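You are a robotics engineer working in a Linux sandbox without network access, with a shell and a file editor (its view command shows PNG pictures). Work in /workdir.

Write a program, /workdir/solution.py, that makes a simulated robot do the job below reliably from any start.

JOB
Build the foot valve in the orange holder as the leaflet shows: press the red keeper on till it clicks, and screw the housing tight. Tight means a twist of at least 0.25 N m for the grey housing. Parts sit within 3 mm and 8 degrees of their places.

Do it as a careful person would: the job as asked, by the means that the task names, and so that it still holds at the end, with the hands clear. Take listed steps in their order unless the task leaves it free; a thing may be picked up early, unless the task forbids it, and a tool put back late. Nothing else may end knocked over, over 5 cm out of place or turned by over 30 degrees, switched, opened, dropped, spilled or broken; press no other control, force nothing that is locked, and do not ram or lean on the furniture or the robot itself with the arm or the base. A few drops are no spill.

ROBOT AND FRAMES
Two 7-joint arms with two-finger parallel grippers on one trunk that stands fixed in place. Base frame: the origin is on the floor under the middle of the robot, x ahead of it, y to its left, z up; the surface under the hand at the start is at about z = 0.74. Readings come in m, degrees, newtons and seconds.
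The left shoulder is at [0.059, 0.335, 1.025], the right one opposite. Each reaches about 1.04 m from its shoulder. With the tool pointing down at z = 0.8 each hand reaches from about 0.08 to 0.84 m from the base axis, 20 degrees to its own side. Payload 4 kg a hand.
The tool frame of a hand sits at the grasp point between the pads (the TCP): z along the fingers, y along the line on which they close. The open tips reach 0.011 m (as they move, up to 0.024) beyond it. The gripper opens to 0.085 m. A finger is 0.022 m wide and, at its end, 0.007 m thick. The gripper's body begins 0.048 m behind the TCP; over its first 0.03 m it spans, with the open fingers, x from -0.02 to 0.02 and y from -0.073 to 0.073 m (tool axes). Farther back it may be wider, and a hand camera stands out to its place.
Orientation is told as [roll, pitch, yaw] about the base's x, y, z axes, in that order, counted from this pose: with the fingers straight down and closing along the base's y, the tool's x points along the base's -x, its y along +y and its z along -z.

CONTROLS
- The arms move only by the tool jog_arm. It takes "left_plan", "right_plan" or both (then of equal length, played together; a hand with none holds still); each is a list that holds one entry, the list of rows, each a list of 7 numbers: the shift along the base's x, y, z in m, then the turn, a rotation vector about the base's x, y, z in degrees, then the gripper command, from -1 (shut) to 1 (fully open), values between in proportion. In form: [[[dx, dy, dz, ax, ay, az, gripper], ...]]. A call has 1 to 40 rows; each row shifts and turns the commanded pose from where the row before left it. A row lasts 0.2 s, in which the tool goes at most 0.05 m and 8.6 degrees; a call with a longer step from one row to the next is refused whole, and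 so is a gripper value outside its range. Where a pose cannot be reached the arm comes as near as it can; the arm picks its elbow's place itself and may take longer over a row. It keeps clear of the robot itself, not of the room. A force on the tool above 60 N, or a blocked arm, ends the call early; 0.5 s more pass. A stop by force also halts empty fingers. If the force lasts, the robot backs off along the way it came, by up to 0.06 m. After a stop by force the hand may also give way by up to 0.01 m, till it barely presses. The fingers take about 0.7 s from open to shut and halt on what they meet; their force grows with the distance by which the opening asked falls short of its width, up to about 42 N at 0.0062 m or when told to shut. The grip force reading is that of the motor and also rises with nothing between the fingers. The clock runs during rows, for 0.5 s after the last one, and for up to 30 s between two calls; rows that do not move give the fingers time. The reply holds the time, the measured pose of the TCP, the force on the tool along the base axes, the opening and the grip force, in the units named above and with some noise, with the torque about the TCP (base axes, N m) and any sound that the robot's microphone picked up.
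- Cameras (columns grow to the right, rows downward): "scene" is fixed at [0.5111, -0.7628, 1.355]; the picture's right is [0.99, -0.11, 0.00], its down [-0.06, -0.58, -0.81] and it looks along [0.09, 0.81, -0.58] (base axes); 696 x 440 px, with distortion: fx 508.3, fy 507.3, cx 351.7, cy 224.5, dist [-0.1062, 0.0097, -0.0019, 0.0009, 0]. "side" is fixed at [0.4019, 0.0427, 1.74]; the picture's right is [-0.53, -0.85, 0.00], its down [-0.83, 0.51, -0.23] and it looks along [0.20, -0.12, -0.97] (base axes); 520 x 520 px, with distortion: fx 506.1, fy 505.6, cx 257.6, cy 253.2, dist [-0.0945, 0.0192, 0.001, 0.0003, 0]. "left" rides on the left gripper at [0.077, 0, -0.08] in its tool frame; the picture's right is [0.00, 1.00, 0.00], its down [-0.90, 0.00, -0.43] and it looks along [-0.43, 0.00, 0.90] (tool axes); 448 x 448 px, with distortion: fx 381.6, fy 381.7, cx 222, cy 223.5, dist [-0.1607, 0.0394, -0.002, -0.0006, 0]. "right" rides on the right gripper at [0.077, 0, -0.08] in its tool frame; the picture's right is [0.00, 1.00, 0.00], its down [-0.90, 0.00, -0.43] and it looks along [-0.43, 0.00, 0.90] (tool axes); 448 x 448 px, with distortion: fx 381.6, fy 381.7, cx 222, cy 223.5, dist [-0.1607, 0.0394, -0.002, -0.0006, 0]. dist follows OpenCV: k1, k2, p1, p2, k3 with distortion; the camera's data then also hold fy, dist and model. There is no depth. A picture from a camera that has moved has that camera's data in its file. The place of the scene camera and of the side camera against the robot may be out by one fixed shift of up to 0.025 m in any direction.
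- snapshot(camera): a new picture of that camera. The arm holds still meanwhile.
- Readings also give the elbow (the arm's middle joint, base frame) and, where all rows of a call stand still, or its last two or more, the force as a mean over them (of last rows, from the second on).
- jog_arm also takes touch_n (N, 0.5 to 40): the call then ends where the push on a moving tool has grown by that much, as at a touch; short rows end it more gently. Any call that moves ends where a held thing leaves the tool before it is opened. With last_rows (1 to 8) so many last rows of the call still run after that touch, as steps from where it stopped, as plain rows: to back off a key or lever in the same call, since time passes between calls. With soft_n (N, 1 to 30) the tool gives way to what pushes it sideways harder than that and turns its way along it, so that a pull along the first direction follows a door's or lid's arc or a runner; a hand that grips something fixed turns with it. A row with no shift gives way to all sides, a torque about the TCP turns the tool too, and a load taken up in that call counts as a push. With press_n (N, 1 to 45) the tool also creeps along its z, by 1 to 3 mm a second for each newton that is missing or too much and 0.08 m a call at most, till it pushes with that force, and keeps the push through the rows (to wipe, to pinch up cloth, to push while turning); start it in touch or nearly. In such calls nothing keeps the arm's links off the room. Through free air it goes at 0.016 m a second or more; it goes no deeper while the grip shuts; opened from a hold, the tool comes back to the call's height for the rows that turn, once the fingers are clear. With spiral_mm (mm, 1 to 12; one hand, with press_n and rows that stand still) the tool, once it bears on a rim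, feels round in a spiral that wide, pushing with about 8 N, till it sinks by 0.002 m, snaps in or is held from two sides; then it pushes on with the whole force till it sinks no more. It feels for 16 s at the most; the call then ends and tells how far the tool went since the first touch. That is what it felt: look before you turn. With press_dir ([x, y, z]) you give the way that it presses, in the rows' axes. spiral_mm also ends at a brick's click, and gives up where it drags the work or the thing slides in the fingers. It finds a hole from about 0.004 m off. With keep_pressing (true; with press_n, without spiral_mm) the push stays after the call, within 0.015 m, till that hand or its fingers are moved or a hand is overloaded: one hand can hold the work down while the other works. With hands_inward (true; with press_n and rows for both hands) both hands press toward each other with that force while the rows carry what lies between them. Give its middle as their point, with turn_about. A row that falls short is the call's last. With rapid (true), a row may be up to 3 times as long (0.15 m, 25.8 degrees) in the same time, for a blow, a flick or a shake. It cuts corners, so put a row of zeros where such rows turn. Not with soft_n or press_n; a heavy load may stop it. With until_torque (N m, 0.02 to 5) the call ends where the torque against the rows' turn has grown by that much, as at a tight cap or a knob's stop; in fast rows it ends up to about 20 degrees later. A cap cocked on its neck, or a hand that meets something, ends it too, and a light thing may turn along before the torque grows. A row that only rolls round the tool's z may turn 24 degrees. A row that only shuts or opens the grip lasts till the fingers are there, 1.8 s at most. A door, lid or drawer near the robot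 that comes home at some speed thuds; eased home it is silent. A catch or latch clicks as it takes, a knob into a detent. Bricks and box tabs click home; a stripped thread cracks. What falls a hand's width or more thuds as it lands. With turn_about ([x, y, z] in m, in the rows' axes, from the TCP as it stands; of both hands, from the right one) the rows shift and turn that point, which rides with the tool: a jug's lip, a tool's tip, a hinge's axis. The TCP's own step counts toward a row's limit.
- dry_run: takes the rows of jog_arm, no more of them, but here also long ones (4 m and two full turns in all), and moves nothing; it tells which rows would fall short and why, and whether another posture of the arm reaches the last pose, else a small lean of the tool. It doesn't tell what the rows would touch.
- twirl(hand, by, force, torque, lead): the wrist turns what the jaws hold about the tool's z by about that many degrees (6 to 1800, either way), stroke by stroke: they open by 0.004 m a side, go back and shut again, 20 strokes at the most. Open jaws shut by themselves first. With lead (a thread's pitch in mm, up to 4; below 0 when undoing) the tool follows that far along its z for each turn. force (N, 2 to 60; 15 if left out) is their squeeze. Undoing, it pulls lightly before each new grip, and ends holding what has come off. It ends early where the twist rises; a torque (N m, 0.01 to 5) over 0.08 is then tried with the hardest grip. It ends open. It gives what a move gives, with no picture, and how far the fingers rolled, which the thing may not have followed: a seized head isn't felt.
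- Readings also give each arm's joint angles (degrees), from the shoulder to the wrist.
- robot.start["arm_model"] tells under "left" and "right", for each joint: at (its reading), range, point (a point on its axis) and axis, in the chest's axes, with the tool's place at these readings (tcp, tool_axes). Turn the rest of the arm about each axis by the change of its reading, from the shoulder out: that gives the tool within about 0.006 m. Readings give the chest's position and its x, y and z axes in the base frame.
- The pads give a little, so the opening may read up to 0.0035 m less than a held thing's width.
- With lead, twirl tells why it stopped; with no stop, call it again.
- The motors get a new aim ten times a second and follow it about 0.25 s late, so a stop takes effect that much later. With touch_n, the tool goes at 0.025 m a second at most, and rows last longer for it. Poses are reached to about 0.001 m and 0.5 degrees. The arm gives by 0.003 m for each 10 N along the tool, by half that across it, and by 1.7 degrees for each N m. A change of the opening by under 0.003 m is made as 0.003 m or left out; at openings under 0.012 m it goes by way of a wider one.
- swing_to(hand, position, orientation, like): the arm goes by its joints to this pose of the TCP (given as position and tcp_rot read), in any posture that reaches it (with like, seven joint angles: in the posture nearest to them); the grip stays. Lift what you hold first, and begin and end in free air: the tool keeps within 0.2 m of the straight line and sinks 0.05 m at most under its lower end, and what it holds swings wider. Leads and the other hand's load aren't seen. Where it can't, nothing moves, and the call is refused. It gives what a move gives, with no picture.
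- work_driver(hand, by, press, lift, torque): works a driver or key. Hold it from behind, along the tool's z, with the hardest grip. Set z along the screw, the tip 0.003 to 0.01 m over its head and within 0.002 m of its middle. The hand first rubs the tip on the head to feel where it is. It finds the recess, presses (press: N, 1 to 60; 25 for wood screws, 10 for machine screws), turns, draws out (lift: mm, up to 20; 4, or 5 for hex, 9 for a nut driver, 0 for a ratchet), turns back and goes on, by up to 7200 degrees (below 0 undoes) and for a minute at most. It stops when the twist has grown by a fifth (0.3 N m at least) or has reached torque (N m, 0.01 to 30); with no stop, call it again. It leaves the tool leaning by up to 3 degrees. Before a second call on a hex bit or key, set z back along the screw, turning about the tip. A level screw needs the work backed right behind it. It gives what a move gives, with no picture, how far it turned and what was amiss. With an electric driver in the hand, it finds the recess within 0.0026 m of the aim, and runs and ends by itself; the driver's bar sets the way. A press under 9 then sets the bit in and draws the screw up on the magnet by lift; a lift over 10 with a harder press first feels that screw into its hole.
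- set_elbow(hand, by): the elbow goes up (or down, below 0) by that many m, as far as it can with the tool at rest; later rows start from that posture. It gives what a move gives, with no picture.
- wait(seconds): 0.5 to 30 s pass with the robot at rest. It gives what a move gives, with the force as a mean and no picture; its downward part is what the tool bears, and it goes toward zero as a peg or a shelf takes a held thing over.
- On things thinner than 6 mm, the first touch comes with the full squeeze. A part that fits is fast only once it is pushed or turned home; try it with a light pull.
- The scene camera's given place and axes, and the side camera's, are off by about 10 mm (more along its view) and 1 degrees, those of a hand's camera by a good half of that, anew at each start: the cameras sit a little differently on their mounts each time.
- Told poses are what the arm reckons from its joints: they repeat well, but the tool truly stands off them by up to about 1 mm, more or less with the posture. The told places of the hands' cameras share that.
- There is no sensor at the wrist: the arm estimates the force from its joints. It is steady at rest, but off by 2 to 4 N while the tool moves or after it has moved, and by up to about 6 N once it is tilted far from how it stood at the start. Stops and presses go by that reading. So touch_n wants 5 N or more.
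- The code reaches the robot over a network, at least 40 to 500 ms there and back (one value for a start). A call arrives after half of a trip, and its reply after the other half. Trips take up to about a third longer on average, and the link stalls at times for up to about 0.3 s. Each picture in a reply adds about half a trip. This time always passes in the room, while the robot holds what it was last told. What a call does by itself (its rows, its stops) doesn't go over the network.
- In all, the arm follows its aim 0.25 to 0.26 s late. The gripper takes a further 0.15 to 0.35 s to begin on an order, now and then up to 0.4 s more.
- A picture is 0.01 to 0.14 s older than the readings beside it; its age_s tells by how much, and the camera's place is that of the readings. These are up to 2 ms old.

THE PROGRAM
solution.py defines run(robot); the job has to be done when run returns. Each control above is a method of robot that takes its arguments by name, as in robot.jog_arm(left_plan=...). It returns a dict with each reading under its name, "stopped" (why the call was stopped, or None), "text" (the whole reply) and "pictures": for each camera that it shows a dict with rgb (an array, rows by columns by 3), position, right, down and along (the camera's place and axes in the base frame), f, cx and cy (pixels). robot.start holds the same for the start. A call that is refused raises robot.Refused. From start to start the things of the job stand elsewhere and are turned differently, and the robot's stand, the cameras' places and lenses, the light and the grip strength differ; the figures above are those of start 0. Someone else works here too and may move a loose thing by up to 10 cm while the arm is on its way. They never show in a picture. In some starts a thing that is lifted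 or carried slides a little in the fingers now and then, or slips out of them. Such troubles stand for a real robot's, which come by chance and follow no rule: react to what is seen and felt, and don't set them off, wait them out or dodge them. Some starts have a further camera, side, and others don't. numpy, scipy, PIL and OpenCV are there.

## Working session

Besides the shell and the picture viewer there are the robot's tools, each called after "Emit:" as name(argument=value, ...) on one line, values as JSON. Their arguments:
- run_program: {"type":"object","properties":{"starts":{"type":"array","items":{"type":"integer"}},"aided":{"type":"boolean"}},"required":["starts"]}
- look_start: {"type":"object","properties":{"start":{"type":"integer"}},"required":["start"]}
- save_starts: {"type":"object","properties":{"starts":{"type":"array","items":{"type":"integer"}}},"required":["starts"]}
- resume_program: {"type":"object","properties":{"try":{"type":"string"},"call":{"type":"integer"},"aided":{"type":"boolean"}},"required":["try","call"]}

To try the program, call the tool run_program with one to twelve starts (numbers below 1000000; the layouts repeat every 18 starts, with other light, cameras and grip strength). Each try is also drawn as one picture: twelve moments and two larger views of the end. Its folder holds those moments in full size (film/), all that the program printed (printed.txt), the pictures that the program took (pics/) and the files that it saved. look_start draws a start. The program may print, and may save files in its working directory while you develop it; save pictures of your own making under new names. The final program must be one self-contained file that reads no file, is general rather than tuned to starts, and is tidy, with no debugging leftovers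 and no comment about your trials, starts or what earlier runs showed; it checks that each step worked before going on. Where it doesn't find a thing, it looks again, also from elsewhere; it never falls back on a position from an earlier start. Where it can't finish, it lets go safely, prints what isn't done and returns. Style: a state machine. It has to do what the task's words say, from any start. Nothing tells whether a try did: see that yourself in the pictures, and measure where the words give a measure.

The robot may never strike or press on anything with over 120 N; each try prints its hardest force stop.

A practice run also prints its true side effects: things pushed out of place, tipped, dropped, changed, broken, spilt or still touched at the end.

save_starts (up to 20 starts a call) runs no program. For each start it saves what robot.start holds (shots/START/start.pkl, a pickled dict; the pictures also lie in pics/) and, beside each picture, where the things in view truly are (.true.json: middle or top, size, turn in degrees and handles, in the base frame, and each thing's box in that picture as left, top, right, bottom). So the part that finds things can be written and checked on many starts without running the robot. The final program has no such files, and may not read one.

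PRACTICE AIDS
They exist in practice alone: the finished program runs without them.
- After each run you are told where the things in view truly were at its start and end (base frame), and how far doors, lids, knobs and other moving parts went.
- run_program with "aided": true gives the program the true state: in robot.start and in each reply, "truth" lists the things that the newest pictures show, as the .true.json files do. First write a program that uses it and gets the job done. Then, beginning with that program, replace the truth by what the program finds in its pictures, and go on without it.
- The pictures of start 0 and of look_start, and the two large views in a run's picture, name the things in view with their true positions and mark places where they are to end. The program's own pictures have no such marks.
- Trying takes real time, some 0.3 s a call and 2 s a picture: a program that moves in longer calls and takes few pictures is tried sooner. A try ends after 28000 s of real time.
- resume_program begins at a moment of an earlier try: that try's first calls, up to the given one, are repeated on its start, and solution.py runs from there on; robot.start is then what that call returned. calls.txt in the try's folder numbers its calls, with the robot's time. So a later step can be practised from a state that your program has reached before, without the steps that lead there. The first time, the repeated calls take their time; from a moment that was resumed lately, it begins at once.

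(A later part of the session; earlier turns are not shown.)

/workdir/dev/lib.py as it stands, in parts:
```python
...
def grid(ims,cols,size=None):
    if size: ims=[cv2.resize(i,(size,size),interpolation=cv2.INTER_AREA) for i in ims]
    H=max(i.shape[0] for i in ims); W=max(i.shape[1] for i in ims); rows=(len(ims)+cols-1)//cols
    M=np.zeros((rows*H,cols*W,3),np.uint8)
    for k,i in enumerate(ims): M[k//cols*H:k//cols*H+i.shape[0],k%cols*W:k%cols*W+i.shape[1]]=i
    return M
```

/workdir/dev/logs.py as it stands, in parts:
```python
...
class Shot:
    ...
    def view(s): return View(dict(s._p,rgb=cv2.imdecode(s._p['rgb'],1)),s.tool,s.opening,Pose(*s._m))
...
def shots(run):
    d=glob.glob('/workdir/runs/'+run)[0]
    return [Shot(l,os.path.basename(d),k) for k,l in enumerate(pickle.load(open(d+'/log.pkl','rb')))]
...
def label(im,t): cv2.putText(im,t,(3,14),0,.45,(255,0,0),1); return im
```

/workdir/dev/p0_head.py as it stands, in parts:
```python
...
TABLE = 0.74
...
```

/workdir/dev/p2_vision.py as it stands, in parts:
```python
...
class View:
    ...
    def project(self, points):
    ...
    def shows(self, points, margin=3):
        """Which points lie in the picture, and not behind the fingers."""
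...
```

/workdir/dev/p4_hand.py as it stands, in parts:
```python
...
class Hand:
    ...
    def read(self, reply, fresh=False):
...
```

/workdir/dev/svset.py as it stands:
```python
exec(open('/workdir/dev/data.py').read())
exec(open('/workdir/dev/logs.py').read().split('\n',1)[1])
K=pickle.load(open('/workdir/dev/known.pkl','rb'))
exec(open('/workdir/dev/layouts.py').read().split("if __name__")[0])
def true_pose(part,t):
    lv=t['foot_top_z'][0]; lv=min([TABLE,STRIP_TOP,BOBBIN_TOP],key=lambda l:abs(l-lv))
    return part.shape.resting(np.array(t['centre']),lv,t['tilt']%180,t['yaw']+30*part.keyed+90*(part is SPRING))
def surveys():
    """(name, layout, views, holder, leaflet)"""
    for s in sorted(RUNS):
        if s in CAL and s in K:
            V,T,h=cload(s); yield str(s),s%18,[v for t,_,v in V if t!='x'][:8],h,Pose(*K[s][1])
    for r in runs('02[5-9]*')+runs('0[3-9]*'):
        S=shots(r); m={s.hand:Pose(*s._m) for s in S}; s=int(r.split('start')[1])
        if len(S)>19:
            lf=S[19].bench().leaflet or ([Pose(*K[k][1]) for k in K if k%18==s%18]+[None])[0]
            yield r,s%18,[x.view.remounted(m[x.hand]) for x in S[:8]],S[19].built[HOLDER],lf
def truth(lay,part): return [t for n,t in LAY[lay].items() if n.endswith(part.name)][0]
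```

Emit:
run_program(starts=[223,224,225,226,227,228,229,230,231,232,233,234], aided=true)

```text
start 223: the program ran to its end; ended at 820 s after 384 calls; force stops 0; side effects: none; picture: runs/032_start223/film.png
truly, at the start (base frame, m): blue strainer middle [0.595, 0.093, 0.769], turned 93.0 degrees; stemmed seat middle [0.635, -0.422, 0.764], turned 99.0 degrees; rubber disc middle [0.579, 0.186, 0.761], turned -113.0 degrees; brass flange middle [0.595, -0.139, 0.764], turned -68.0 degrees; steel spring middle [0.539, -0.324, 0.747], turned -146.0 degrees; black o-ring middle [0.608, 0.255, 0.761], turned -113.0 degrees; red keeper middle [0.636, -0.241, 0.764], turned -68.0 degrees; grey housing middle [0.479, -0.171, 0.766], turned -71.0 degrees; short bobbin strip middle [0.594, 0.22, 0.751], turned -113.0 degrees; long bobbin strip middle [0.615, -0.19, 0.751], turned -68.0 degrees; foot valve leaflet middle [0.846, 0.132, 0.873], turned -82.0 degrees
truly, at the end (base frame, m): blue strainer middle [0.518, 0.0, 0.779], turned 90.0 degrees; brass flange middle [0.519, 0.0, 0.824], turned -68.0 degrees; steel spring middle [0.519, -0.001, 0.836], turned -146.0 degrees; black o-ring middle [0.517, 0.0, 0.798], turned -117.0 degrees; red keeper middle [0.519, 0.0, 0.85], turned -68.0 degrees; grey housing middle [0.518, 0.0, 0.842], turned 180.0 degrees; short bobbin strip middle [0.594, 0.22, 0.751], turned -113.0 degrees
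The foot valve is built: the keeper has clicked and the housing is tig

start 224: the program ran to its end; ended at 757 s after 371 calls; force stops 0; side effects: none; picture: runs/032_start224/film.png
truly, at the start (base frame, m): blue strainer middle [0.576, 0.031, 0.769], turned 48.0 degrees; stemmed seat middle [0.578, 0.368, 0.764], turned 45.0 degrees; rubber disc middle [0.676, 0.31, 0.761], turned -101.0 degrees; brass flange middle [0.703, 0.048, 0.764], turned -93.0 degrees; steel spring middle [0.652, -0.051, 0.746], turned 88.0 degrees; black o-ring middle [0.69, 0.384, 0.761], turned -101.0 degrees; red keeper middle [0.698, -0.062, 0.764], turned -93.0 degrees; grey housing middle [0.457, 0.083, 0.766], turned 152.0 degrees; short bobbin strip middle [0.683, 0.347, 0.751], turned -101.0 degrees; long bobbin strip middle [0.7, -0.007, 0.751], turned -93.0 degrees
truly, at the end (base frame, m): blue strainer middle [0.618, 0.15, 0.779], turned 29.0 degrees; stemmed seat middle [0.618, 0.15, 0.826], turned 41.0 degrees; rubber disc middle [0.618, 0.15, 0.816], turned -105.0 degrees; brass flange middle [0.618, 0.15, 0.824], turned -96.0 degrees; steel spring middle [0.619, 0.15, 0.836], turned -123.0 degrees; black o-ring middle [0.619, 0.15, 0.798], turned -107.0 degrees; red keeper middle [0.618, 0.15, 0.85], turned -97.0 degrees; grey housing middle [0.618, 0.15, 0.842], turned -77.0 degrees; short bobbin strip middle [0.683, 0.347, 0.751], turned -101.0 degrees
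The foot valve is built: the keeper has clicked and the housing is tig

start 225: the program ran to its end; ended at 732 s after 381 calls; force stops 0; side effects: none; picture: runs/032_start225/film.png
truly, at the start (base frame, m): blue strainer middle [0.779, -0.117, 0.769], turned -58.0 degrees; stemmed seat middle [0.742, 0.1, 0.764], turned -23.0 degrees; rubber disc middle [0.686, 0.181, 0.761], turned -92.0 degrees; brass flange middle [0.685, -0.05, 0.764], turned -93.0 degrees; steel spring middle [0.624, -0.134, 0.747], turned 41.0 degrees; black o-ring middle [0.689, 0.256, 0.761], turned -92.0 degrees; red keeper middle [0.68, -0.16, 0.764], turned -93.0 degrees; grey housing middle [0.544, -0.353, 0.766], turned -85.0 degrees; long bobbin strip middle [0.682, -0.105, 0.751], turned -93.0 degrees; short bobbin strip middle [0.687, 0.219, 0.751], turned -92.0 degrees
truly, at the end (base frame, m): blue strainer middle [0.618, 0.05, 0.779], turned -30.0 degrees; stemmed seat middle [0.618, 0.05, 0.826], turned -31.0 degrees; rubber disc middle [0.619, 0.05, 0.816], turned -94.0 degrees; brass flange middle [0.619, 0.05, 0.824], turned -94.0 degrees; steel spring middle [0.619, 0.049, 0.836], turned 29.0 degrees; black o-ring middle [0.619, 0.05, 0.798], turned -92.0 degrees; red keeper middle [0.618, 0.05, 0.85], turned -101.0 degrees; grey housing middle [0.618, 0.05, 0.842], turned 137.0 degrees
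The foot valve is built: the keeper has clicked and the housing is tig

start 226: the program ran to its end; ended at 772 s after 361 calls; force stops 0; side effects: none; picture: runs/032_start226/film.png
truly, at the start (base frame, m): blue strainer middle [0.583, 0.335, 0.769], turned -24.0 degrees; stemmed seat middle [0.593, 0.159, 0.764], turned 34.0 degrees; rubber disc middle [0.714, 0.125, 0.761], turned -81.0 degrees; brass flange middle [0.75, -0.101, 0.764], turned -114.0 degrees; steel spring middle [0.751, -0.001, 0.747], turned -30.0 degrees; black o-ring middle [0.702, 0.199, 0.761], turned -81.0 degrees; red keeper middle [0.706, -0.202, 0.764], turned -114.0 degrees; grey housing middle [0.539, -0.112, 0.766], turned -178.0 degrees; long bobbin strip middle [0.728, -0.152, 0.751], turned -114.0 degrees; short bobbin strip middle [0.708, 0.162, 0.751], turned -81.0 degrees
truly, at the end (base frame, m): blue strainer middle [0.618, 0.05, 0.779], turned -29.0 degrees; stemmed seat middle [0.618, 0.051, 0.826], turned 33.0 degrees; rubber disc middle [0.618, 0.051, 0.816], turned -82.0 degrees; brass flange middle [0.618, 0.051, 0.824], turned -115.0 degrees; steel spring middle [0.618, 0.05, 0.836], turned -28.0 degrees; black o-ring middle [0.618, 0.051, 0.798], turned -88.0 degrees; red keeper middle [0.618, 0.051, 0.85], turned -115.0 degrees; grey housing middle [0.618, 0.05, 0.842], turned 51.0 degrees
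The foot valve is built: the keeper has clicked and the housing is tig

start 227: the program ran to its end; ended at 847 s after 368 calls; force stops 0; side effects: none; picture: runs/032_start227/film.png
truly, at the start (base frame, m): blue strainer middle [0.635, 0.331, 0.769], turned -128.0 degrees; stemmed seat middle [0.621, -0.327, 0.764], turned 116.0 degrees; rubber disc middle [0.539, 0.236, 0.761], turned -58.0 degrees; brass flange middle [0.561, -0.115, 0.764], turned -77.0 degrees; steel spring middle [0.605, 0.215, 0.747], turned 19.0 degrees; black o-ring middle [0.499, 0.299, 0.761], turned -58.0 degrees; red keeper middle [0.587, -0.222, 0.764], turned -77.0 degrees; grey housing middle [0.43, -0.134, 0.766], turned 79.0 degrees; long bobbin strip middle [0.574, -0.169, 0.751], turned -77.0 degrees; short bobbin strip middle [0.519, 0.268, 0.751], turned -58.0 degrees; foot valve leaflet middle [0.843, -0.029, 0.873], turned -89.0 degrees
truly, at the end (base frame, m): blue strainer middle [0.568, 0.05, 0.779], turned -150.0 degrees; stemmed seat middle [0.568, 0.05, 0.826], turned 113.0 degrees; rubber disc middle [0.568, 0.051, 0.816], turned -84.0 degrees; brass flange middle [0.568, 0.051, 0.824], turned -104.0 degrees; steel spring middle [0.569, 0.05, 0.836], turned -18.0 degrees; black o-ring middle [0.568, 0.051, 0.798], turned -66.0 degrees; red keeper middle [0.568, 0.05, 0.85], turned -83.0 degrees; grey housing middle [0.568, 0.05, 0.842], turned -72.0 degrees; short bobbin strip middle [0.519, 0.268, 0.751], turned -58.0 degrees
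The foot valve is built: the keeper has clicked and the housing is tig

start 228: the program ran to its end; ended at 820 s after 378 calls; force stops 0; side effects: none; picture: runs/032_start228/film.png
truly, at the start (base frame, m): blue strainer middle [0.432, 0.057, 0.769], turned 11.0 degrees; stemmed seat middle [0.526, 0.181, 0.764], turned -21.0 degrees; rubber disc middle [0.654, 0.226, 0.761], turned -97.0 degrees; brass flange middle [0.645, -0.128, 0.764], turned -103.0 degrees; steel spring middle [0.709, -0.048, 0.747], turned 111.0 degrees; black o-ring middle [0.663, 0.3, 0.761], turned -97.0 degrees; red keeper middle [0.621, -0.235, 0.764], turned -103.0 degrees; grey housing middle [0.697, -0.35, 0.766], turned 176.0 degrees; short bobbin strip middle [0.658, 0.263, 0.751], turned -97.0 degrees; long bobbin strip middle [0.633, -0.181, 0.751], turned -103.0 degrees
truly, at the end (base frame, m): blue strainer middle [0.568, 0.05, 0.779], turned 30.0 degrees; stemmed seat middle [0.568, 0.05, 0.826], turned -27.0 degrees; rubber disc middle [0.568, 0.05, 0.816], turned -102.0 degrees; brass flange middle [0.568, 0.05, 0.824], turned -107.0 degrees; steel spring middle [0.568, 0.05, 0.836], turned 107.0 degrees; black o-ring middle [0.568, 0.05, 0.798], turned -93.0 degrees; red keeper middle [0.568, 0.05, 0.85], turned -108.0 degrees; grey housing middle [0.568, 0.05, 0.842], turned -87.0 degrees; short bobbin strip middle [0.658, 0.263, 0.751], turned -97.0 degrees
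The foot valve is built: the keeper has clicked and the housing is tig

start 229: the program ran to its end; ended at 639 s after 335 calls; force stops 0; side effects: none; picture: runs/032_start229/film.png
truly, at the start (base frame, m): blue strainer middle [0.39, -0.032, 0.769], turned 90.0 degrees; stemmed seat middle [0.62, -0.02, 0.764], turned 158.0 degrees; rubber disc middle [0.586, 0.128, 0.761], turned -79.0 degrees; brass flange middle [0.598, -0.16, 0.764], turned -71.0 degrees; steel spring middle [0.57, -0.357, 0.747], turned 163.0 degrees; black o-ring middle [0.571, 0.202, 0.761], turned -79.0 degrees; red keeper middle [0.634, -0.264, 0.764], turned -71.0 degrees; grey housing middle [0.444, -0.154, 0.766], turned 78.0 degrees; short bobbin strip middle [0.579, 0.165, 0.751], turned -79.0 degrees; long bobbin strip middle [0.616, -0.212, 0.751], turned -71.0 degrees; foot valve leaflet middle [0.851, -0.089, 0.873], turned -99.0 degrees
truly, at the end (base frame, m): blue strainer middle [0.519, 0.0, 0.779], turned 90.0 degrees; stemmed seat middle [0.285, 0.211, 0.751], turned -88.0 degrees; rubber disc middle [0.586, 0.128, 0.761], turned -79.0 degrees; brass flange middle [0.598, -0.16, 0.764], turned -71.0 degrees; steel spring middle [0.57, -0.357, 0.747], turned 163.0 degrees; black o-ring middle [0.571, 0.202, 0.761], turned -79.0 degrees; red keeper middle [0.634, -0.264, 0.764], turned -71.0 degrees; grey housing middle [0.444, -0.154, 0.766], turned 78.0 degrees
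Not done: seat, disc, flange, spring, keeper, o-ring, housing

start 230: the program ran to its end; ended at 783 s after 364 calls; force stops 0; side effects: none; picture: runs/032_start230/film.png
truly, at the start (base frame, m): blue strainer middle [0.513, 0.297, 0.769], turned -125.0 degrees; stemmed seat middle [0.75, 0.109, 0.764], turned 78.0 degrees; rubber disc middle [0.712, 0.228, 0.761], turned -93.0 degrees; brass flange middle [0.615, 0.014, 0.764], turned -120.0 degrees; steel spring middle [0.758, 0.054, 0.747], turned -96.0 degrees; black o-ring middle [0.716, 0.303, 0.761], turned -93.0 degrees; red keeper middle [0.559, -0.081, 0.764], turned -120.0 degrees; grey housing middle [0.751, -0.041, 0.766], turned -117.0 degrees; short bobbin strip middle [0.714, 0.266, 0.751], turned -93.0 degrees
truly, at the end (base frame, m): blue strainer middle [0.618, 0.15, 0.779], turned -151.0 degrees; stemmed seat middle [0.618, 0.15, 0.826], turned 79.0 degrees; rubber disc middle [0.618, 0.15, 0.816], turned -94.0 degrees; brass flange middle [0.618, 0.15, 0.824], turned -120.0 degrees; steel spring middle [0.618, 0.151, 0.836], turned -97.0 degrees; black o-ring middle [0.618, 0.15, 0.798], turned -90.0 degrees; red keeper middle [0.618, 0.15, 0.85], turned -119.0 degrees; grey housing middle [0.618, 0.15, 0.842], turned 134.0 degrees
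The foot valve is built: the keeper has clicked and the housing is tig

start 231: the program ran to its end; ended at 748 s after 372 calls; force stops 0; side effects: none; picture: runs/032_start231/film.png
truly, at the start (base frame, m): blue strainer middle [0.502, 0.276, 0.769], turned -74.0 degrees; stemmed seat middle [0.53, -0.021, 0.764], turned 165.0 degrees; rubber disc middle [0.712, 0.159, 0.761], turned -66.0 degrees; brass flange middle [0.608, -0.009, 0.764], turned -92.0 degrees; steel spring middle [0.643, -0.26, 0.747], turned -31.0 degrees; black o-ring middle [0.682, 0.228, 0.761], turned -66.0 degrees; red keeper middle [0.605, -0.119, 0.764], turned -92.0 degrees; grey housing middle [0.75, -0.181, 0.766], turned 124.0 degrees; long bobbin strip middle [0.606, -0.064, 0.751], turned -92.0 degrees; short bobbin strip middle [0.697, 0.193, 0.751], turned -66.0 degrees
truly, at the end (base frame, m): blue strainer middle [0.618, 0.1, 0.779], turned -92.0 degrees; stemmed seat middle [0.618, 0.1, 0.826], turned 166.0 degrees; rubber disc middle [0.618, 0.1, 0.816], turned -67.0 degrees; brass flange middle [0.618, 0.1, 0.824], turned -94.0 degrees; steel spring middle [0.619, 0.1, 0.836], turned -4.0 degrees; black o-ring middle [0.619, 0.1, 0.798], turned -65.0 degrees; red keeper middle [0.618, 0.1, 0.85], turned -90.0 degrees; grey housing middle [0.618, 0.1, 0.842], turned -71.0 degrees
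The foot valve is built: the keeper has clicked and the housing is tig

start 232: the program ran to its end; ended at 782 s after 357 calls; force stops 0; side effects: none; picture: runs/032_start232/film.png
truly, at the start (base frame, m): blue strainer middle [0.484, 0.056, 0.769], turned 69.0 degrees; stemmed seat middle [0.398, -0.154, 0.764], turned -42.0 degrees; rubber disc middle [0.615, 0.187, 0.761], turned -86.0 degrees; brass flange middle [0.668, -0.105, 0.764], turned -90.0 degrees; steel spring middle [0.73, -0.174, 0.747], turned 52.0 degrees; black o-ring middle [0.61, 0.261, 0.761], turned -86.0 degrees; red keeper middle [0.669, -0.215, 0.764], turned -90.0 degrees; grey housing middle [0.49, -0.055, 0.766], turned 77.0 degrees; long bobbin strip middle [0.668, -0.16, 0.751], turned -90.0 degrees; short bobbin strip middle [0.613, 0.224, 0.751], turned -86.0 degrees
truly, at the end (base frame, m): blue strainer middle [0.618, 0.0, 0.779], turned 90.0 degrees; stemmed seat middle [0.619, 0.0, 0.826], turned -35.0 degrees; rubber disc middle [0.619, 0.0, 0.816], turned -84.0 degrees; brass flange middle [0.619, -0.001, 0.824], turned -87.0 degrees; steel spring middle [0.619, -0.001, 0.836], turned 60.0 degrees; black o-ring middle [0.618, 0.001, 0.798], turned -93.0 degrees; red keeper middle [0.619, 0.0, 0.85], turned -85.0 degrees; grey housing middle [0.618, 0.0, 0.842], turned -159.0 degrees; short bobbin strip middle [0.613, 0.224, 0.751], turned -86.0 degrees
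The foot valve is built: the keeper has clicked and the housing is tig

start 233: the program ran to its end; ended at 855 s after 385 calls; force stops 0; side effects: none; picture: runs/032_start233/film.png
truly, at the start (base frame, m): blue strainer middle [0.459, 0.117, 0.769], turned -23.0 degrees; stemmed seat middle [0.725, 0.0, 0.764], turned 36.0 degrees; rubber disc middle [0.61, 0.228, 0.761], turned -98.0 degrees; brass flange middle [0.65, -0.037, 0.764], turned -95.0 degrees; steel spring middle [0.741, 0.084, 0.747], turned 83.0 degrees; black o-ring middle [0.621, 0.302, 0.761], turned -98.0 degrees; red keeper middle [0.641, -0.147, 0.764], turned -95.0 degrees; grey housing middle [0.468, -0.04, 0.766], turned 29.0 degrees; long bobbin strip middle [0.645, -0.092, 0.751], turned -95.0 degrees; short bobbin strip middle [0.616, 0.265, 0.751], turned -98.0 degrees
truly, at the end (base frame, m): blue strainer middle [0.618, 0.1, 0.779], turned -32.0 degrees; stemmed seat middle [0.618, 0.1, 0.826], turned 34.0 degrees; rubber disc middle [0.618, 0.099, 0.816], turned -97.0 degrees; brass flange middle [0.618, 0.1, 0.824], turned -95.0 degrees; steel spring middle [0.619, 0.1, 0.836], turned 89.0 degrees; black o-ring middle [0.618, 0.1, 0.798], turned -97.0 degrees; red keeper middle [0.618, 0.1, 0.85], turned -80.0 degrees; grey housing middle [0.618, 0.1, 0.842], turned 140.0 degrees; short bobbin strip middle [0.616, 0.265, 0.751], turned -98.0 degrees
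The foot valve is built: the keeper has clicked and the housing is tig

start 234: the program ran to its end; ended at 743 s after 366 calls; force stops 0; side effects: none; picture: runs/032_start234/film.png
truly, at the start (base frame, m): blue strainer middle [0.503, -0.02, 0.769], turned 80.0 degrees; stemmed seat middle [0.798, -0.114, 0.764], turned 73.0 degrees; rubber disc middle [0.592, 0.197, 0.761], turned -88.0 degrees; brass flange middle [0.718, 0.003, 0.764], turned -89.0 degrees; steel spring middle [0.613, -0.216, 0.747], turned -152.0 degrees; black o-ring middle [0.59, 0.271, 0.761], turned -88.0 degrees; red keeper middle [0.719, -0.107, 0.764], turned -89.0 degrees; grey housing middle [0.758, -0.338, 0.766], turned 47.0 degrees; short bobbin strip middle [0.591, 0.234, 0.751], turned -88.0 degrees; long bobbin strip middle [0.719, -0.052, 0.751], turned -89.0 degrees
truly, at the end (base frame, m): blue strainer middle [0.618, 0.05, 0.779], turned 88.0 degrees; stemmed seat middle [0.618, 0.05, 0.826], turned 63.0 degrees; rubber disc middle [0.618, 0.05, 0.816], turned -92.0 degrees; brass flange middle [0.618, 0.05, 0.824], turned -92.0 degrees; steel spring middle [0.618, 0.049, 0.836], turned -171.0 degrees; black o-ring middle [0.618, 0.05, 0.798], turned -92.0 degrees; red keeper middle [0.618, 0.05, 0.85], turned -98.0 degrees; grey housing middle [0.618, 0.05, 0.842], turned 170.0 degrees; short bobbin strip middle [0.591, 0.234, 0.751], turned -88.0 degrees
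The foot valve is built: the keeper has clicked and the housing is tig
```

```bash
cd /workdir; python dev/sum.py '032*'; echo; grep -n -A70 'seat/LOCATE' runs/032_start229/trace.txt | head -120 | cut -c1-220
```

```text
032_start223 t 813 | hous: L [e0 t90/90] P (r52.2 35/0 φ55) <is not where was> L [e1 t90/90] [e1 t90/90] P (l52.2 30/-15 φ60) I SD L P (l38 0/0 φ0) I SC v
032_start224 t 749 | stra: SV CAL TS L P (l40.6 0/0 φ0) I I v | spri: L [e0 t90/90] P (l12 5/0 φ85) I v | hous: L [e0 t90/90] P (r52.2 35/0 φ55) I SD L P (l38 0/0 φ0) I SC v
032_start225 t 725 | stra: SV CAL TS L P (r40.6 -10/0 φ10) I I v | hous: L [e0 t90/90] P (r52.2 35/0 φ55) I SD L P (l38 0/0 φ0) I SC v
032_start226 t 764 | hous: L [e1 t90/90] P (l52.2 35/0 φ55) I SD L P (l38 0/0 φ0) I SC v
032_start227 t 838 | hous: L [e0 t90/90] P (r52.2 35/0 φ55) I SD L P (l38 0/0 φ0) I SC v
032_start228 t 811 | stra: SV CAL TS L P (r40.6 0/0 φ0) <is not where was> L P (l40.6 0/0 φ0) I v | hous: L [e1 t90/90] P (r52.2 25/-15 φ65) I SD L P (l38 0/0 φ0) I SC v
032_start229 t 632 | stra: SV CAL TS L P (l40.6 0/0 φ0) <is not where was> L P (r40.6 0/0 φ0) I v | seat: L P (l6 0/0 φ0) I <slipped from fingers> L none none <is not where seemed to be> L SV TS <is not found> L SV TS <is not found> L SV TS <is not found> L SV TS <is not found> L SV TS <is not found> L SV TS <is not found> L SV HELD <left arm was held up> F !!## Not done: seat, disc, flange, spring, keeper, o-ring, hou
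032_start230 t 774 | hous: L [e0 t90/90] P (r52.2 35/0 φ55) I SD L P (l38 0/0 φ0) I SC v
032_start231 t 740 | hous: L [e0 t90/90] P (r52.2 35/0 φ55) I SD L P (l38 0/0 φ0) I SC v
032_start232 t 773 | hous: L [e0 t90/90] P (l52.2 35/0 φ55) I SD L P (l38 0/0 φ0) I SC v
032_start233 t 846 | hous: L [e1 t90/90] P (r52.2 35/0 φ55) I SD L P (l38 0/0 φ0) I SC v
032_start234 t 735 | hous: L [e0 t90/90] P (r52.2 25/30 φ65) I SD L P (l38 0/0 φ0) I SC v

37:seat/LOCATE call 113 t 233 cpu 51
38-    find #31 seat ('1.36', [619.0, -19.0, 764.0], 0) err [-1.3  0.9 -0.2] tilt 0/0
39-seat/PICK call 119 t 238 cpu 52
40-    plan left w 6  open 24 [180.   0.  -0.] phi 0
41-    sink False went 27.7 of 28.4 side [-0.3 -1. ]  F [-0.7 -1.2 -0.1]
42-    closed 6.1 force 40.6 calls 1
43-    in-hand #33 0.84 [0.6 0.  0.5] [ 0.  -0.7 -0.1] err [ 1.  -0.9 14.5] tilt 1/0
44-seat/INSERT call 131 t 264 cpu 54
45-    stop: stopped in row 11 (left hand): the held thing left the tool; the commanded pose is now the measured one @ [485.9   0.5 880.4]
46-## Setback with the seat: it slipped from the fingers
47-seat/LOSE call 133 t 268 cpu 54
48-seat/RECOVER call 135 t 271 cpu 54
49:seat/LOCATE call 135 t 271 cpu 54
50-    find #35 seat None true [285. 211. 751.] 112
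51-    find #37 seat None true [285. 211. 751.] 112
52-## Setback with the seat: it is not where it seemed to be
53-seat/RECOVER call 147 t 289 cpu 63
54:seat/LOCATE call 147 t 289 cpu 63
55-seat/SURVEY call 147 t 289 cpu 63
56-seat/TAKE_STOCK call 173 t 331 cpu 63
57-    find #45 keeper ('1.65', [633.0, -264.0, 764.0], 0) 
58-    find #45 flange ('1.67', [598.0, -160.0, 764.0], 0) 
59-    find #45 housing ('1.18', [443.0, -155.0, 766.0], 90) 
60-    find #45 seat None 
61-    find #45 disc ('1.46', [585.0, 128.0, 761.0], 0) 
62-    find #45 o-ring ('1.21', [571.0, 201.0, 761.0], 0) 
63-    find #45 spring ('1.28', [569.0, -356.0, 747.0], 0) 
64-    find #45 seat None 
65-## Setback with the seat: it is not found
66-seat/RECOVER call 173 t 331 cpu 76
67:seat/LOCATE call 173 t 331 cpu 76
68-seat/SURVEY call 173 t 331 cpu 76
69-seat/TAKE_STOCK call 201 t 379 cpu 76
70-    find #53 keeper ('1.54', [633.0, -264.0, 764.0], 0) 
71-    find #53 flange ('1.56', [598.0, -160.0, 764.0], 0) 
72-    find #53 housing None 
73-    find #53 seat None 
74-    find #53 disc ('1.55', [585.0, 128.0, 761.0], 0) 
75-    find #53 o-ring ('1.15', [570.0, 202.0, 761.0], 0) 
76-    find #53 spring ('0.98', [570.0, -357.0, 747.0], 0) 
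77-    find #53 housing ('0.97', [440.0, -152.0, 766.0], 90) 
78-    find #53 seat None 
79-## Setback with the seat: it is not found
80-seat/RECOVER call 201 t 379 cpu 93
81:seat/LOCATE call 201 t 379 cpu 93
82-seat/SURVEY call 201 t 379 cpu 93
83-seat/TAKE_STOCK call 229 t 432 cpu 93
84-    find #61 keeper ('1.56', [633.0, -263.0, 764.0], 0) 
85-    find #61 flange ('1.68', [598.0, -160.0, 764.0], 0) 
86-    find #61 housing ('1.17', [443.0, -154.0, 766.0], 90) 
87-    find #61 seat None 
88-    find #61 disc ('1.49', [585.0, 128.0, 761.0], 0) 
89-    find #61 o-ring ('1.21', [570.0, 201.0, 761.0], 0) 
90-    find #61 spring ('1.11', [570.0, -356.0, 747.0], 0) 
91-    find #61 seat None 
92-## Setback with the seat: it is not found
93-seat/RECOVER call 229 t 432 cpu 107
94:seat/LOCATE call 229 t 432 cpu 107
95-seat/SURVEY call 229 t 432 cpu 107
96-seat/TAKE_STOCK call 257 t 481 cpu 107
97-    find #69 keeper ('1.65', [633.0, -264.0, 764.0], 0) 
98-    find #69 flange ('1.61', [597.0, -160.0, 764.0], 0) 
99-    find #69 housing ('1.14', [442.0, -155.0, 766.0], 90) 
100-    find #69 seat None 
101-    find #69 disc ('1.45', [585.0, 128.0, 761.0], 0) 
102-    find #69 o-ring ('1.19', [571.0, 202.0, 761.0], 0) 
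103-    find #69 spring ('1.28', [569.0, -356.0, 747.0], 0) 
104-    find #69 seat None 
105-## Setback with the seat: it is not found
106-seat/RECOVER call 257 t 481 cpu 121
107:seat/LOCATE call 257 t 481 cpu 121
108-seat/SURVEY call 257 t 481 cpu 121
109-    dry: right hand would fall short: row 2 (row 2: joint 1 at its end (1 is at the shoulder); short by 0.021 m and 0.0 degrees; another posture of the arm reaches the last pose)
110-    swing
111-seat/TAKE_STOCK call 289 t 545 cpu 121
112-    find #77 keeper ('1.54', [633.0, -264.0, 764.0], 0) 
113-    find #77 flange ('1.56', [598.0, -160.0, 764.0], 0) 
114-    find #77 housing None 
115-    find #77 seat None 
116-    find #77 disc ('1.54', [585.0, 128.0, 761.0], 0) 
117-    find #77 o-ring ('1.16', [570.0, 201.0, 761.0], 0) 
118-    find #77 spring ('1.12', [569.0, -356.0, 747.0], 0) 
119-    find #77 housing ('0.94', [440.0, -152.0, 766.0], 90) 
120-    find #77 seat None 
121-## Setback with the seat: it is not found
122-seat/RECOVER call 289 t 545 cpu 138
123:seat/LOCATE call 289 t 545 cpu 138
124-seat/SURVEY call 289 t 545 cpu 138
125-seat/TAKE_STOCK call 317 t 599 cpu 138
126-    find #85 keeper ('1.54', [633.0, -264.0, 764.0], 0) 
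127-    find #85 flange ('1.67', [598.0, -160.0, 764.0], 0) 
128-    find #85 housing ('1.16', [443.0, -154.0, 766.0], 90) 
129-    find #85 seat None 
130-    find #85 disc ('1.45', [586.0, 128.0, 761.0], 0) 
131-    find #85 o-ring ('1.13', [571.0, 202.0, 761.0], 0) 
132-    find #85 spring ('1.14', [570.0, -356.0, 747.0], 0) 
133-    find #85 seat None 
134-## Setback with the seat: it is not found
135-seat/RECOVER call 317 t 599 cpu 152
136:seat/LOCATE call 317 t 599 cpu 152
137-seat/SURVEY call 317 t 599 cpu 152
138-    dry: left hand would fall short: row 2, 3 (row 2: joint 1 at its end (1 is at the shoulder); short by 0.019 m and 0.0 degrees; another posture of the arm reaches the last pose)
139-    HELD [  0.1   1.7 -29.2] [-0.3 -0.2 -0.2] at [640.1  42.4 970.8] [179.7 -25.3   0.5] F [-1.1 -0.7 -1.2] [175.2, -63.2, 90.3, 79.3, 87.9, 87.5, -74.9] time: 632.1 left_position: [0.6401, 0.0424, 0.9708] left_tcp_r
140-## Setback with the seat: the left arm was held up
141-seat/FINISH call 331 t 632 cpu 152
142-## Not done: seat, disc, flange, spring, keeper, o-ring, housing
```

View /workdir/runs/032_start229/film.png

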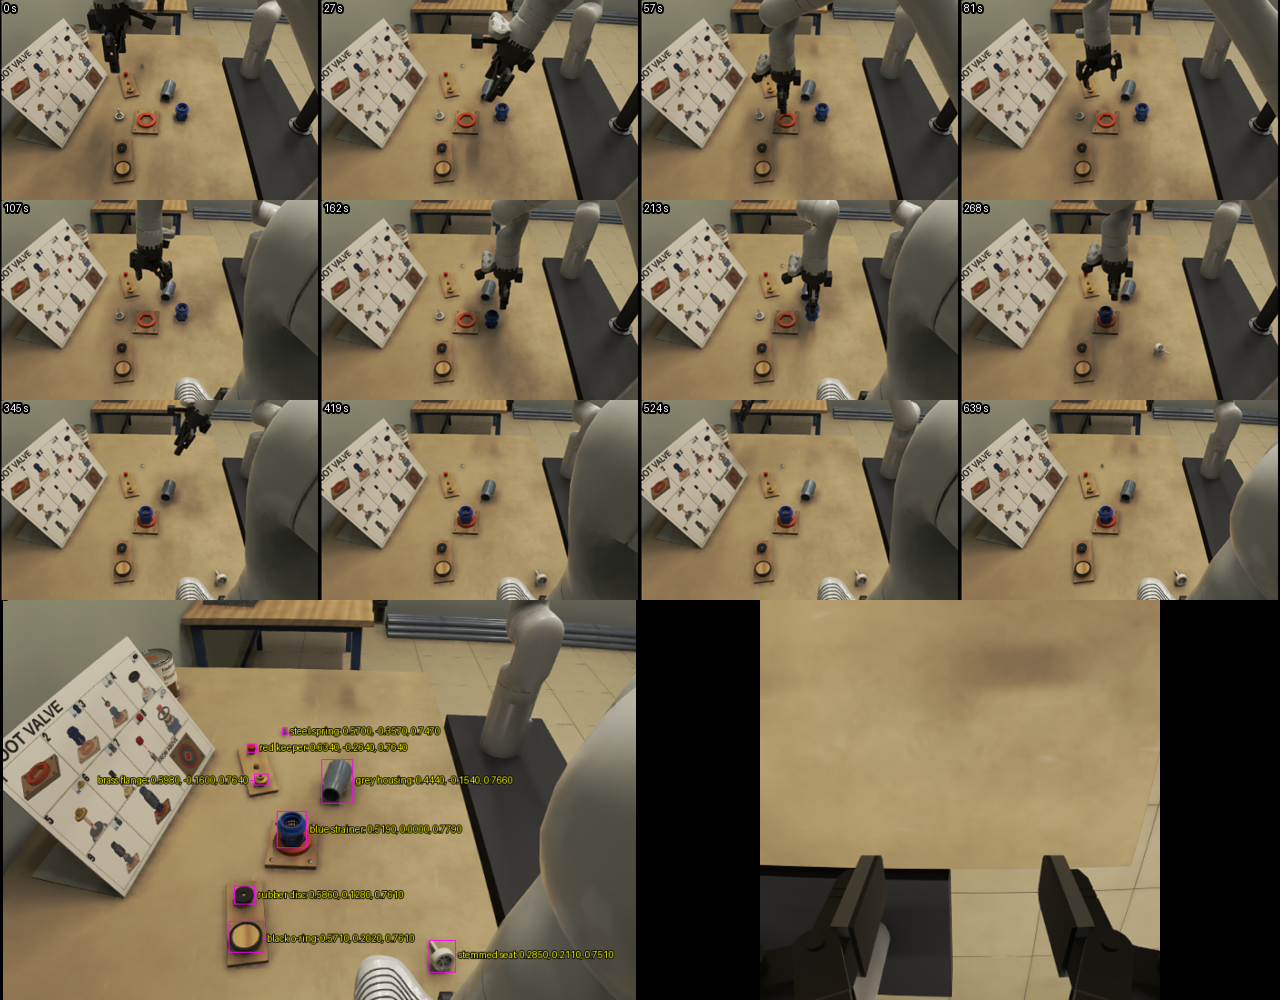

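```bash
cd /workdir; cat dev/logs.py dev/lib.py dev/sub.py; cat dev/regsv.py dev/regress.py
```

```text
exec(open('/workdir/dev/lib.py').read())
np.set_printoptions(precision=2,suppress=True,linewidth=180)
N={p.name:p for p in PARTS+(HOLDER,)}
class Shot:
    def __init__(s,l,run,k):
        s.tag,s.hand,s._p,s._t,s.opening,s._m,s.truth,w,g=l[:9]; s.run,s.k=run,k; s.more=l[9] if len(l)>9 else None
        s.part=N.get(s.tag.split('/')[0]); s.state=s.tag.split('/')[1]; s.tool=Pose(*s._t)
        s.built={N[n]:Pose(*p) for n,p in w['built'].items()}; s.loose={N[n]:Pose(*p) for n,p in w['loose'].items()}
        s.hold=g and Pose(g[0],g[1]); s.grip=g and Grip(*g[2])
    def view(s): return View(dict(s._p,rgb=cv2.imdecode(s._p['rgb'],1)),s.tool,s.opening,Pose(*s._m))
    def true(s,part=None):
        for n,t in s.truth.items():
            if n.endswith((part or s.part).name): return t
    def bench(s):
        b=Bench(); b.built=dict(s.built)
        for p,at in s.loose.items(): b.note(p,at)
        if s.more:
            b.leaflet=s.more['leaflet'] and Pose(*s.more['leaflet']); b.bobbins={N[n]:p for n,p in s.more['bobbins'].items()}
            b.strips={[k for k in STRIPS if k[0].name==n][0]:Pose(*p) for n,p in s.more['strips'].items()}
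        return b
def shots(run):
    d=glob.glob('/workdir/runs/'+run)[0]
    return [Shot(l,os.path.basename(d),k) for k,l in enumerate(pickle.load(open(d+'/log.pkl','rb')))]
def runs(pat): return sorted(os.path.basename(os.path.dirname(f)) for f in glob.glob('/workdir/runs/'+pat+'/log.pkl'))
def label(im,t): cv2.putText(im,t,(3,14),0,.45,(255,0,0),1); return im
import pickle,sys,glob,json,os
_src=''.join(open('/workdir/dev/'+f).read() for f in sorted(os.listdir('/workdir/dev')) if f[0]=='p' and f[1].isdigit() and f.endswith('.py'))
exec(compile(_src,'solution_src','exec'))
def rot_of(rpy): return Rotation.from_euler('xyz',rpy,degrees=True).as_matrix()@POINTING_DOWN
def overlay(view,items,half=80,sc=4,centre=None,flip=False):
    c=view.project(items[0][1](np.array([0,0,items[0][0].height/2]))) if centre is None else np.array(centre)
    M=np.array([[sc,0,-(c[0]-half)*sc],[0,sc,-(c[1]-half)*sc]],float); n=int(2*half*sc)
    im=cv2.warpAffine(np.ascontiguousarray(view.rgb[...,::-1]),M,(n,n),flags=cv2.INTER_CUBIC)
    for shape,pose in items:
        idx,border=shape.edges(pose.inverse()(view.camera.p)); P=pose(shape.middles[idx])
        ok=view.shows(P); uv=view.project(P)@M[:,:2].T+M[:,2]
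        for q,b,o in zip(uv,border,ok):
            if o: cv2.circle(im,(int(round(q[0])),int(round(q[1]))),1,(0,255,0) if b else (255,0,255),-1)
    return im[::-1,::-1].copy() if flip else im
def grid(ims,cols,size=None):
    if size: ims=[cv2.resize(i,(size,size),interpolation=cv2.INTER_AREA) for i in ims]
    H=max(i.shape[0] for i in ims); W=max(i.shape[1] for i in ims); rows=(len(ims)+cols-1)//cols
    M=np.zeros((rows*H,cols*W,3),np.uint8)
    for k,i in enumerate(ims): M[k//cols*H:k//cols*H+i.shape[0],k%cols*W:k%cols*W+i.shape[1]]=i
    return M
def sub(f,a,b):
    import glob; f=glob.glob('/workdir/dev/'+f+'*.py')[0]
    s=open(f).read(); assert s.count(a)==1,(f,s.count(a),a); open(f,'w').write(s.replace(a,b))
def between(f,a,b,new):
    import glob; f=glob.glob('/workdir/dev/'+f+'*.py')[0]
    s=open(f).read(); i=s.index(a); j=s.index(b,i) if b else len(s); open(f,'w').write(s[:i]+new+s[j:])
exec(open('dev/svset.py').read())
import time
for name,lay,views,h,lf in surveys():
    if len(sys.argv)>1 and not any(name.startswith(a) for a in sys.argv[1:]): continue
    b=Bench(); b.built[HOLDER]=h; b.leaflet=lf; out=[]; t0=time.time()
    b.find_all(PARTS,views)
    for part in PARTS:
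        p=b.loose.get(part); t=truth(lay,part)
        if not p: out.append(part.name+' NONE'); continue
        e=np.linalg.norm(part.shape.middle(p)-t['centre'])*1e3
        if e>4 or abs(angle(p.axis,UP)-t['tilt']%180)>10: out.append('%s e%.0f t%.0f %s %.2f'%(part.name,e,angle(p.axis,UP),(part.shape.middle(p)*1e3).astype(int),rating(part,p,views,b.cover(part))))
    print(name,'%.0fs'%(time.time()-t0),out,flush=True)
exec(open('/workdir/dev/logs.py').read())
import time
only=sys.argv[2].split(',') if len(sys.argv)>2 else None; R={}; t0=time.time()
for r in runs(sys.argv[1]):
    S=shots(r); seen=set()
    for i,s in enumerate(S[:-1]):
        if s.state=='LOCATE' and S[i-1].state=='LOCATE' and S[i+1].state=='PICK' and s.true() and (not only or s.part.name in only):
            t=s.true(); key=(s.part.name,tuple(np.round(t['centre'],2)))
            if key in seen: continue
            seen.add(key); b=s.bench(); V=[S[i-1].view,s.view]; p=b.find(s.part,V,astray='astray' in sys.argv)
            if not p: print(r,i,s.part.name,'NONE',t['tilt']); continue
            e=(s.part.shape.middle(p)-t['centre'])*1e3; tl=angle(p.axis,UP); tt=t['tilt']
            if s.part.reversible: tl,tt=min(tl,180-tl),min(tt,180-tt)
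            sc=rating(s.part,p,V,b.cover(s.part)); R.setdefault(s.part.name,[]).append((sc,clutter(s.part,s.part.shape.middle(p),V,b.cover(s.part)),np.abs(e).max()))
            if np.abs(e).max()>1.8 or abs(tl-tt)>4: print(r,i,s.part.name,'%.2f'%sc,e,'tilt %.0f/%s'%(tl,tt))
for n,L in R.items(): L=np.array(L); print(n,len(L),'min rating %.2f max clutter %.2f mean err %.2f'%(L[:,0].min(),L[:,1].max(),L[:,2].mean()))
print(time.time()-t0)
```

```bash
cd /workdir; cat > /tmp/a.py <<'E'
exec(open('/workdir/dev/logs.py').read())
S=shots('032_start229')
ims=[]
for s in S[38:62]:
    im=np.ascontiguousarray(s.view.rgb[...,::-1]).copy()
    if s.k in (38,41,42,45,46,49,54,57):
        for x in (0.2,0.25,0.3):
            P=np.array([[x,y,TABLE] for y in np.arange(-.7,.7,.01)]); ok=s.view.shows(P)
            for q in s.view.project(P)[ok]: cv2.circle(im,tuple(q.astype(int)),1,(0,0,255),-1)
        ims.append(label(im,'%d %s'%(s.k,s.hand)))
cv2.imwrite('pics/a1.png',grid(ims,4,330))
E
python /tmp/a.py; ls shots | head -30; cat shots/0/pics/*scene.true.json 2>/dev/null | head -50
```

```text
0
1
10
11
116
12
13
134
14
15
16
17
2
3
4
41
44
5
52
59
6
62
7
70
77
8
80
9
98
{"time_s": 0.0, "things": [{"name": "blue strainer", "centre": [0.503, -0.02, 0.769], "size": [0.049, 0.049, 0.058], "yaw": 80.0, "tilt": 0, "foot_top_z": [0.74, 0.798], "box": [292, 221, 320, 259]}, {"name": "stemmed seat", "centre": [0.798, -0.114, 0.764], "size": [0.033, 0.033, 0.048], "yaw": 73.0, "tilt": 0, "foot_top_z": [0.74, 0.788], "box": [465, 254, 485, 281]}, {"name": "rubber disc", "centre": [0.592, 0.197, 0.761], "size": [0.031, 0.031, 0.005], "yaw": -88.0, "tilt": 0, "foot_top_z": [0.759, 0.764], "box": [336, 175, 351, 185]}, {"name": "brass flange", "centre": [0.718, 0.003, 0.764], "size": [0.027,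 0.027, 0.01], "yaw": -89.0, "tilt": 0, "foot_top_z": [0.759, 0.769], "box": [411, 224, 426, 234]}, {"name": "steel spring", "centre": [0.613, -0.216, 0.747], "size": [0.012, 0.012, 0.015], "yaw": -152.0, "tilt": 0, "foot_top_z": [0.74, 0.755], "box": [377, 317, 385, 328]}, {"name": "black o-ring", "centre": [0.59, 0.271, 0.761], "size": [0.048, 0.048, 0.004], "yaw": -88.0, "tilt": 0, "foot_top_z": [0.759, 0.762], "box": [329, 158, 350, 169]}, {"name": "red keeper", "centre": [0.719, -0.107, 0.764], "size": [0.017, 0.017, 0.01], "yaw": -89.0, "tilt": 0, "foot_top_z": [0.759, 0.769], "box": [427, 260, 437, 271]}, {"name": "grey housing", "centre": [0.758, -0.338, 0.766], "size": [0.051, 0.051, 0.085], "yaw": 47.0, "tilt": 90, "foot_top_z": [0.74, 0.791], "box": [466, 339, 521, 404]}, {"name": "short bobbin strip", "centre": [0.591, 0.234, 0.751], "size": [0.15, 0.06, 0.022], "yaw": -88.0, "tilt": 0, "foot_top_z": [0.74, 0.762], "box": [325, 159, 359, 198]}, {"name": "long bobbin strip", "centre": [0.719, -0.052, 0.751], "size": [0.165, 0.06, 0.022], "yaw": -89.0, "tilt": 0, "foot_top_z": [0.74, 0.762], "box": [399, 225, 451, 287]}]}
```

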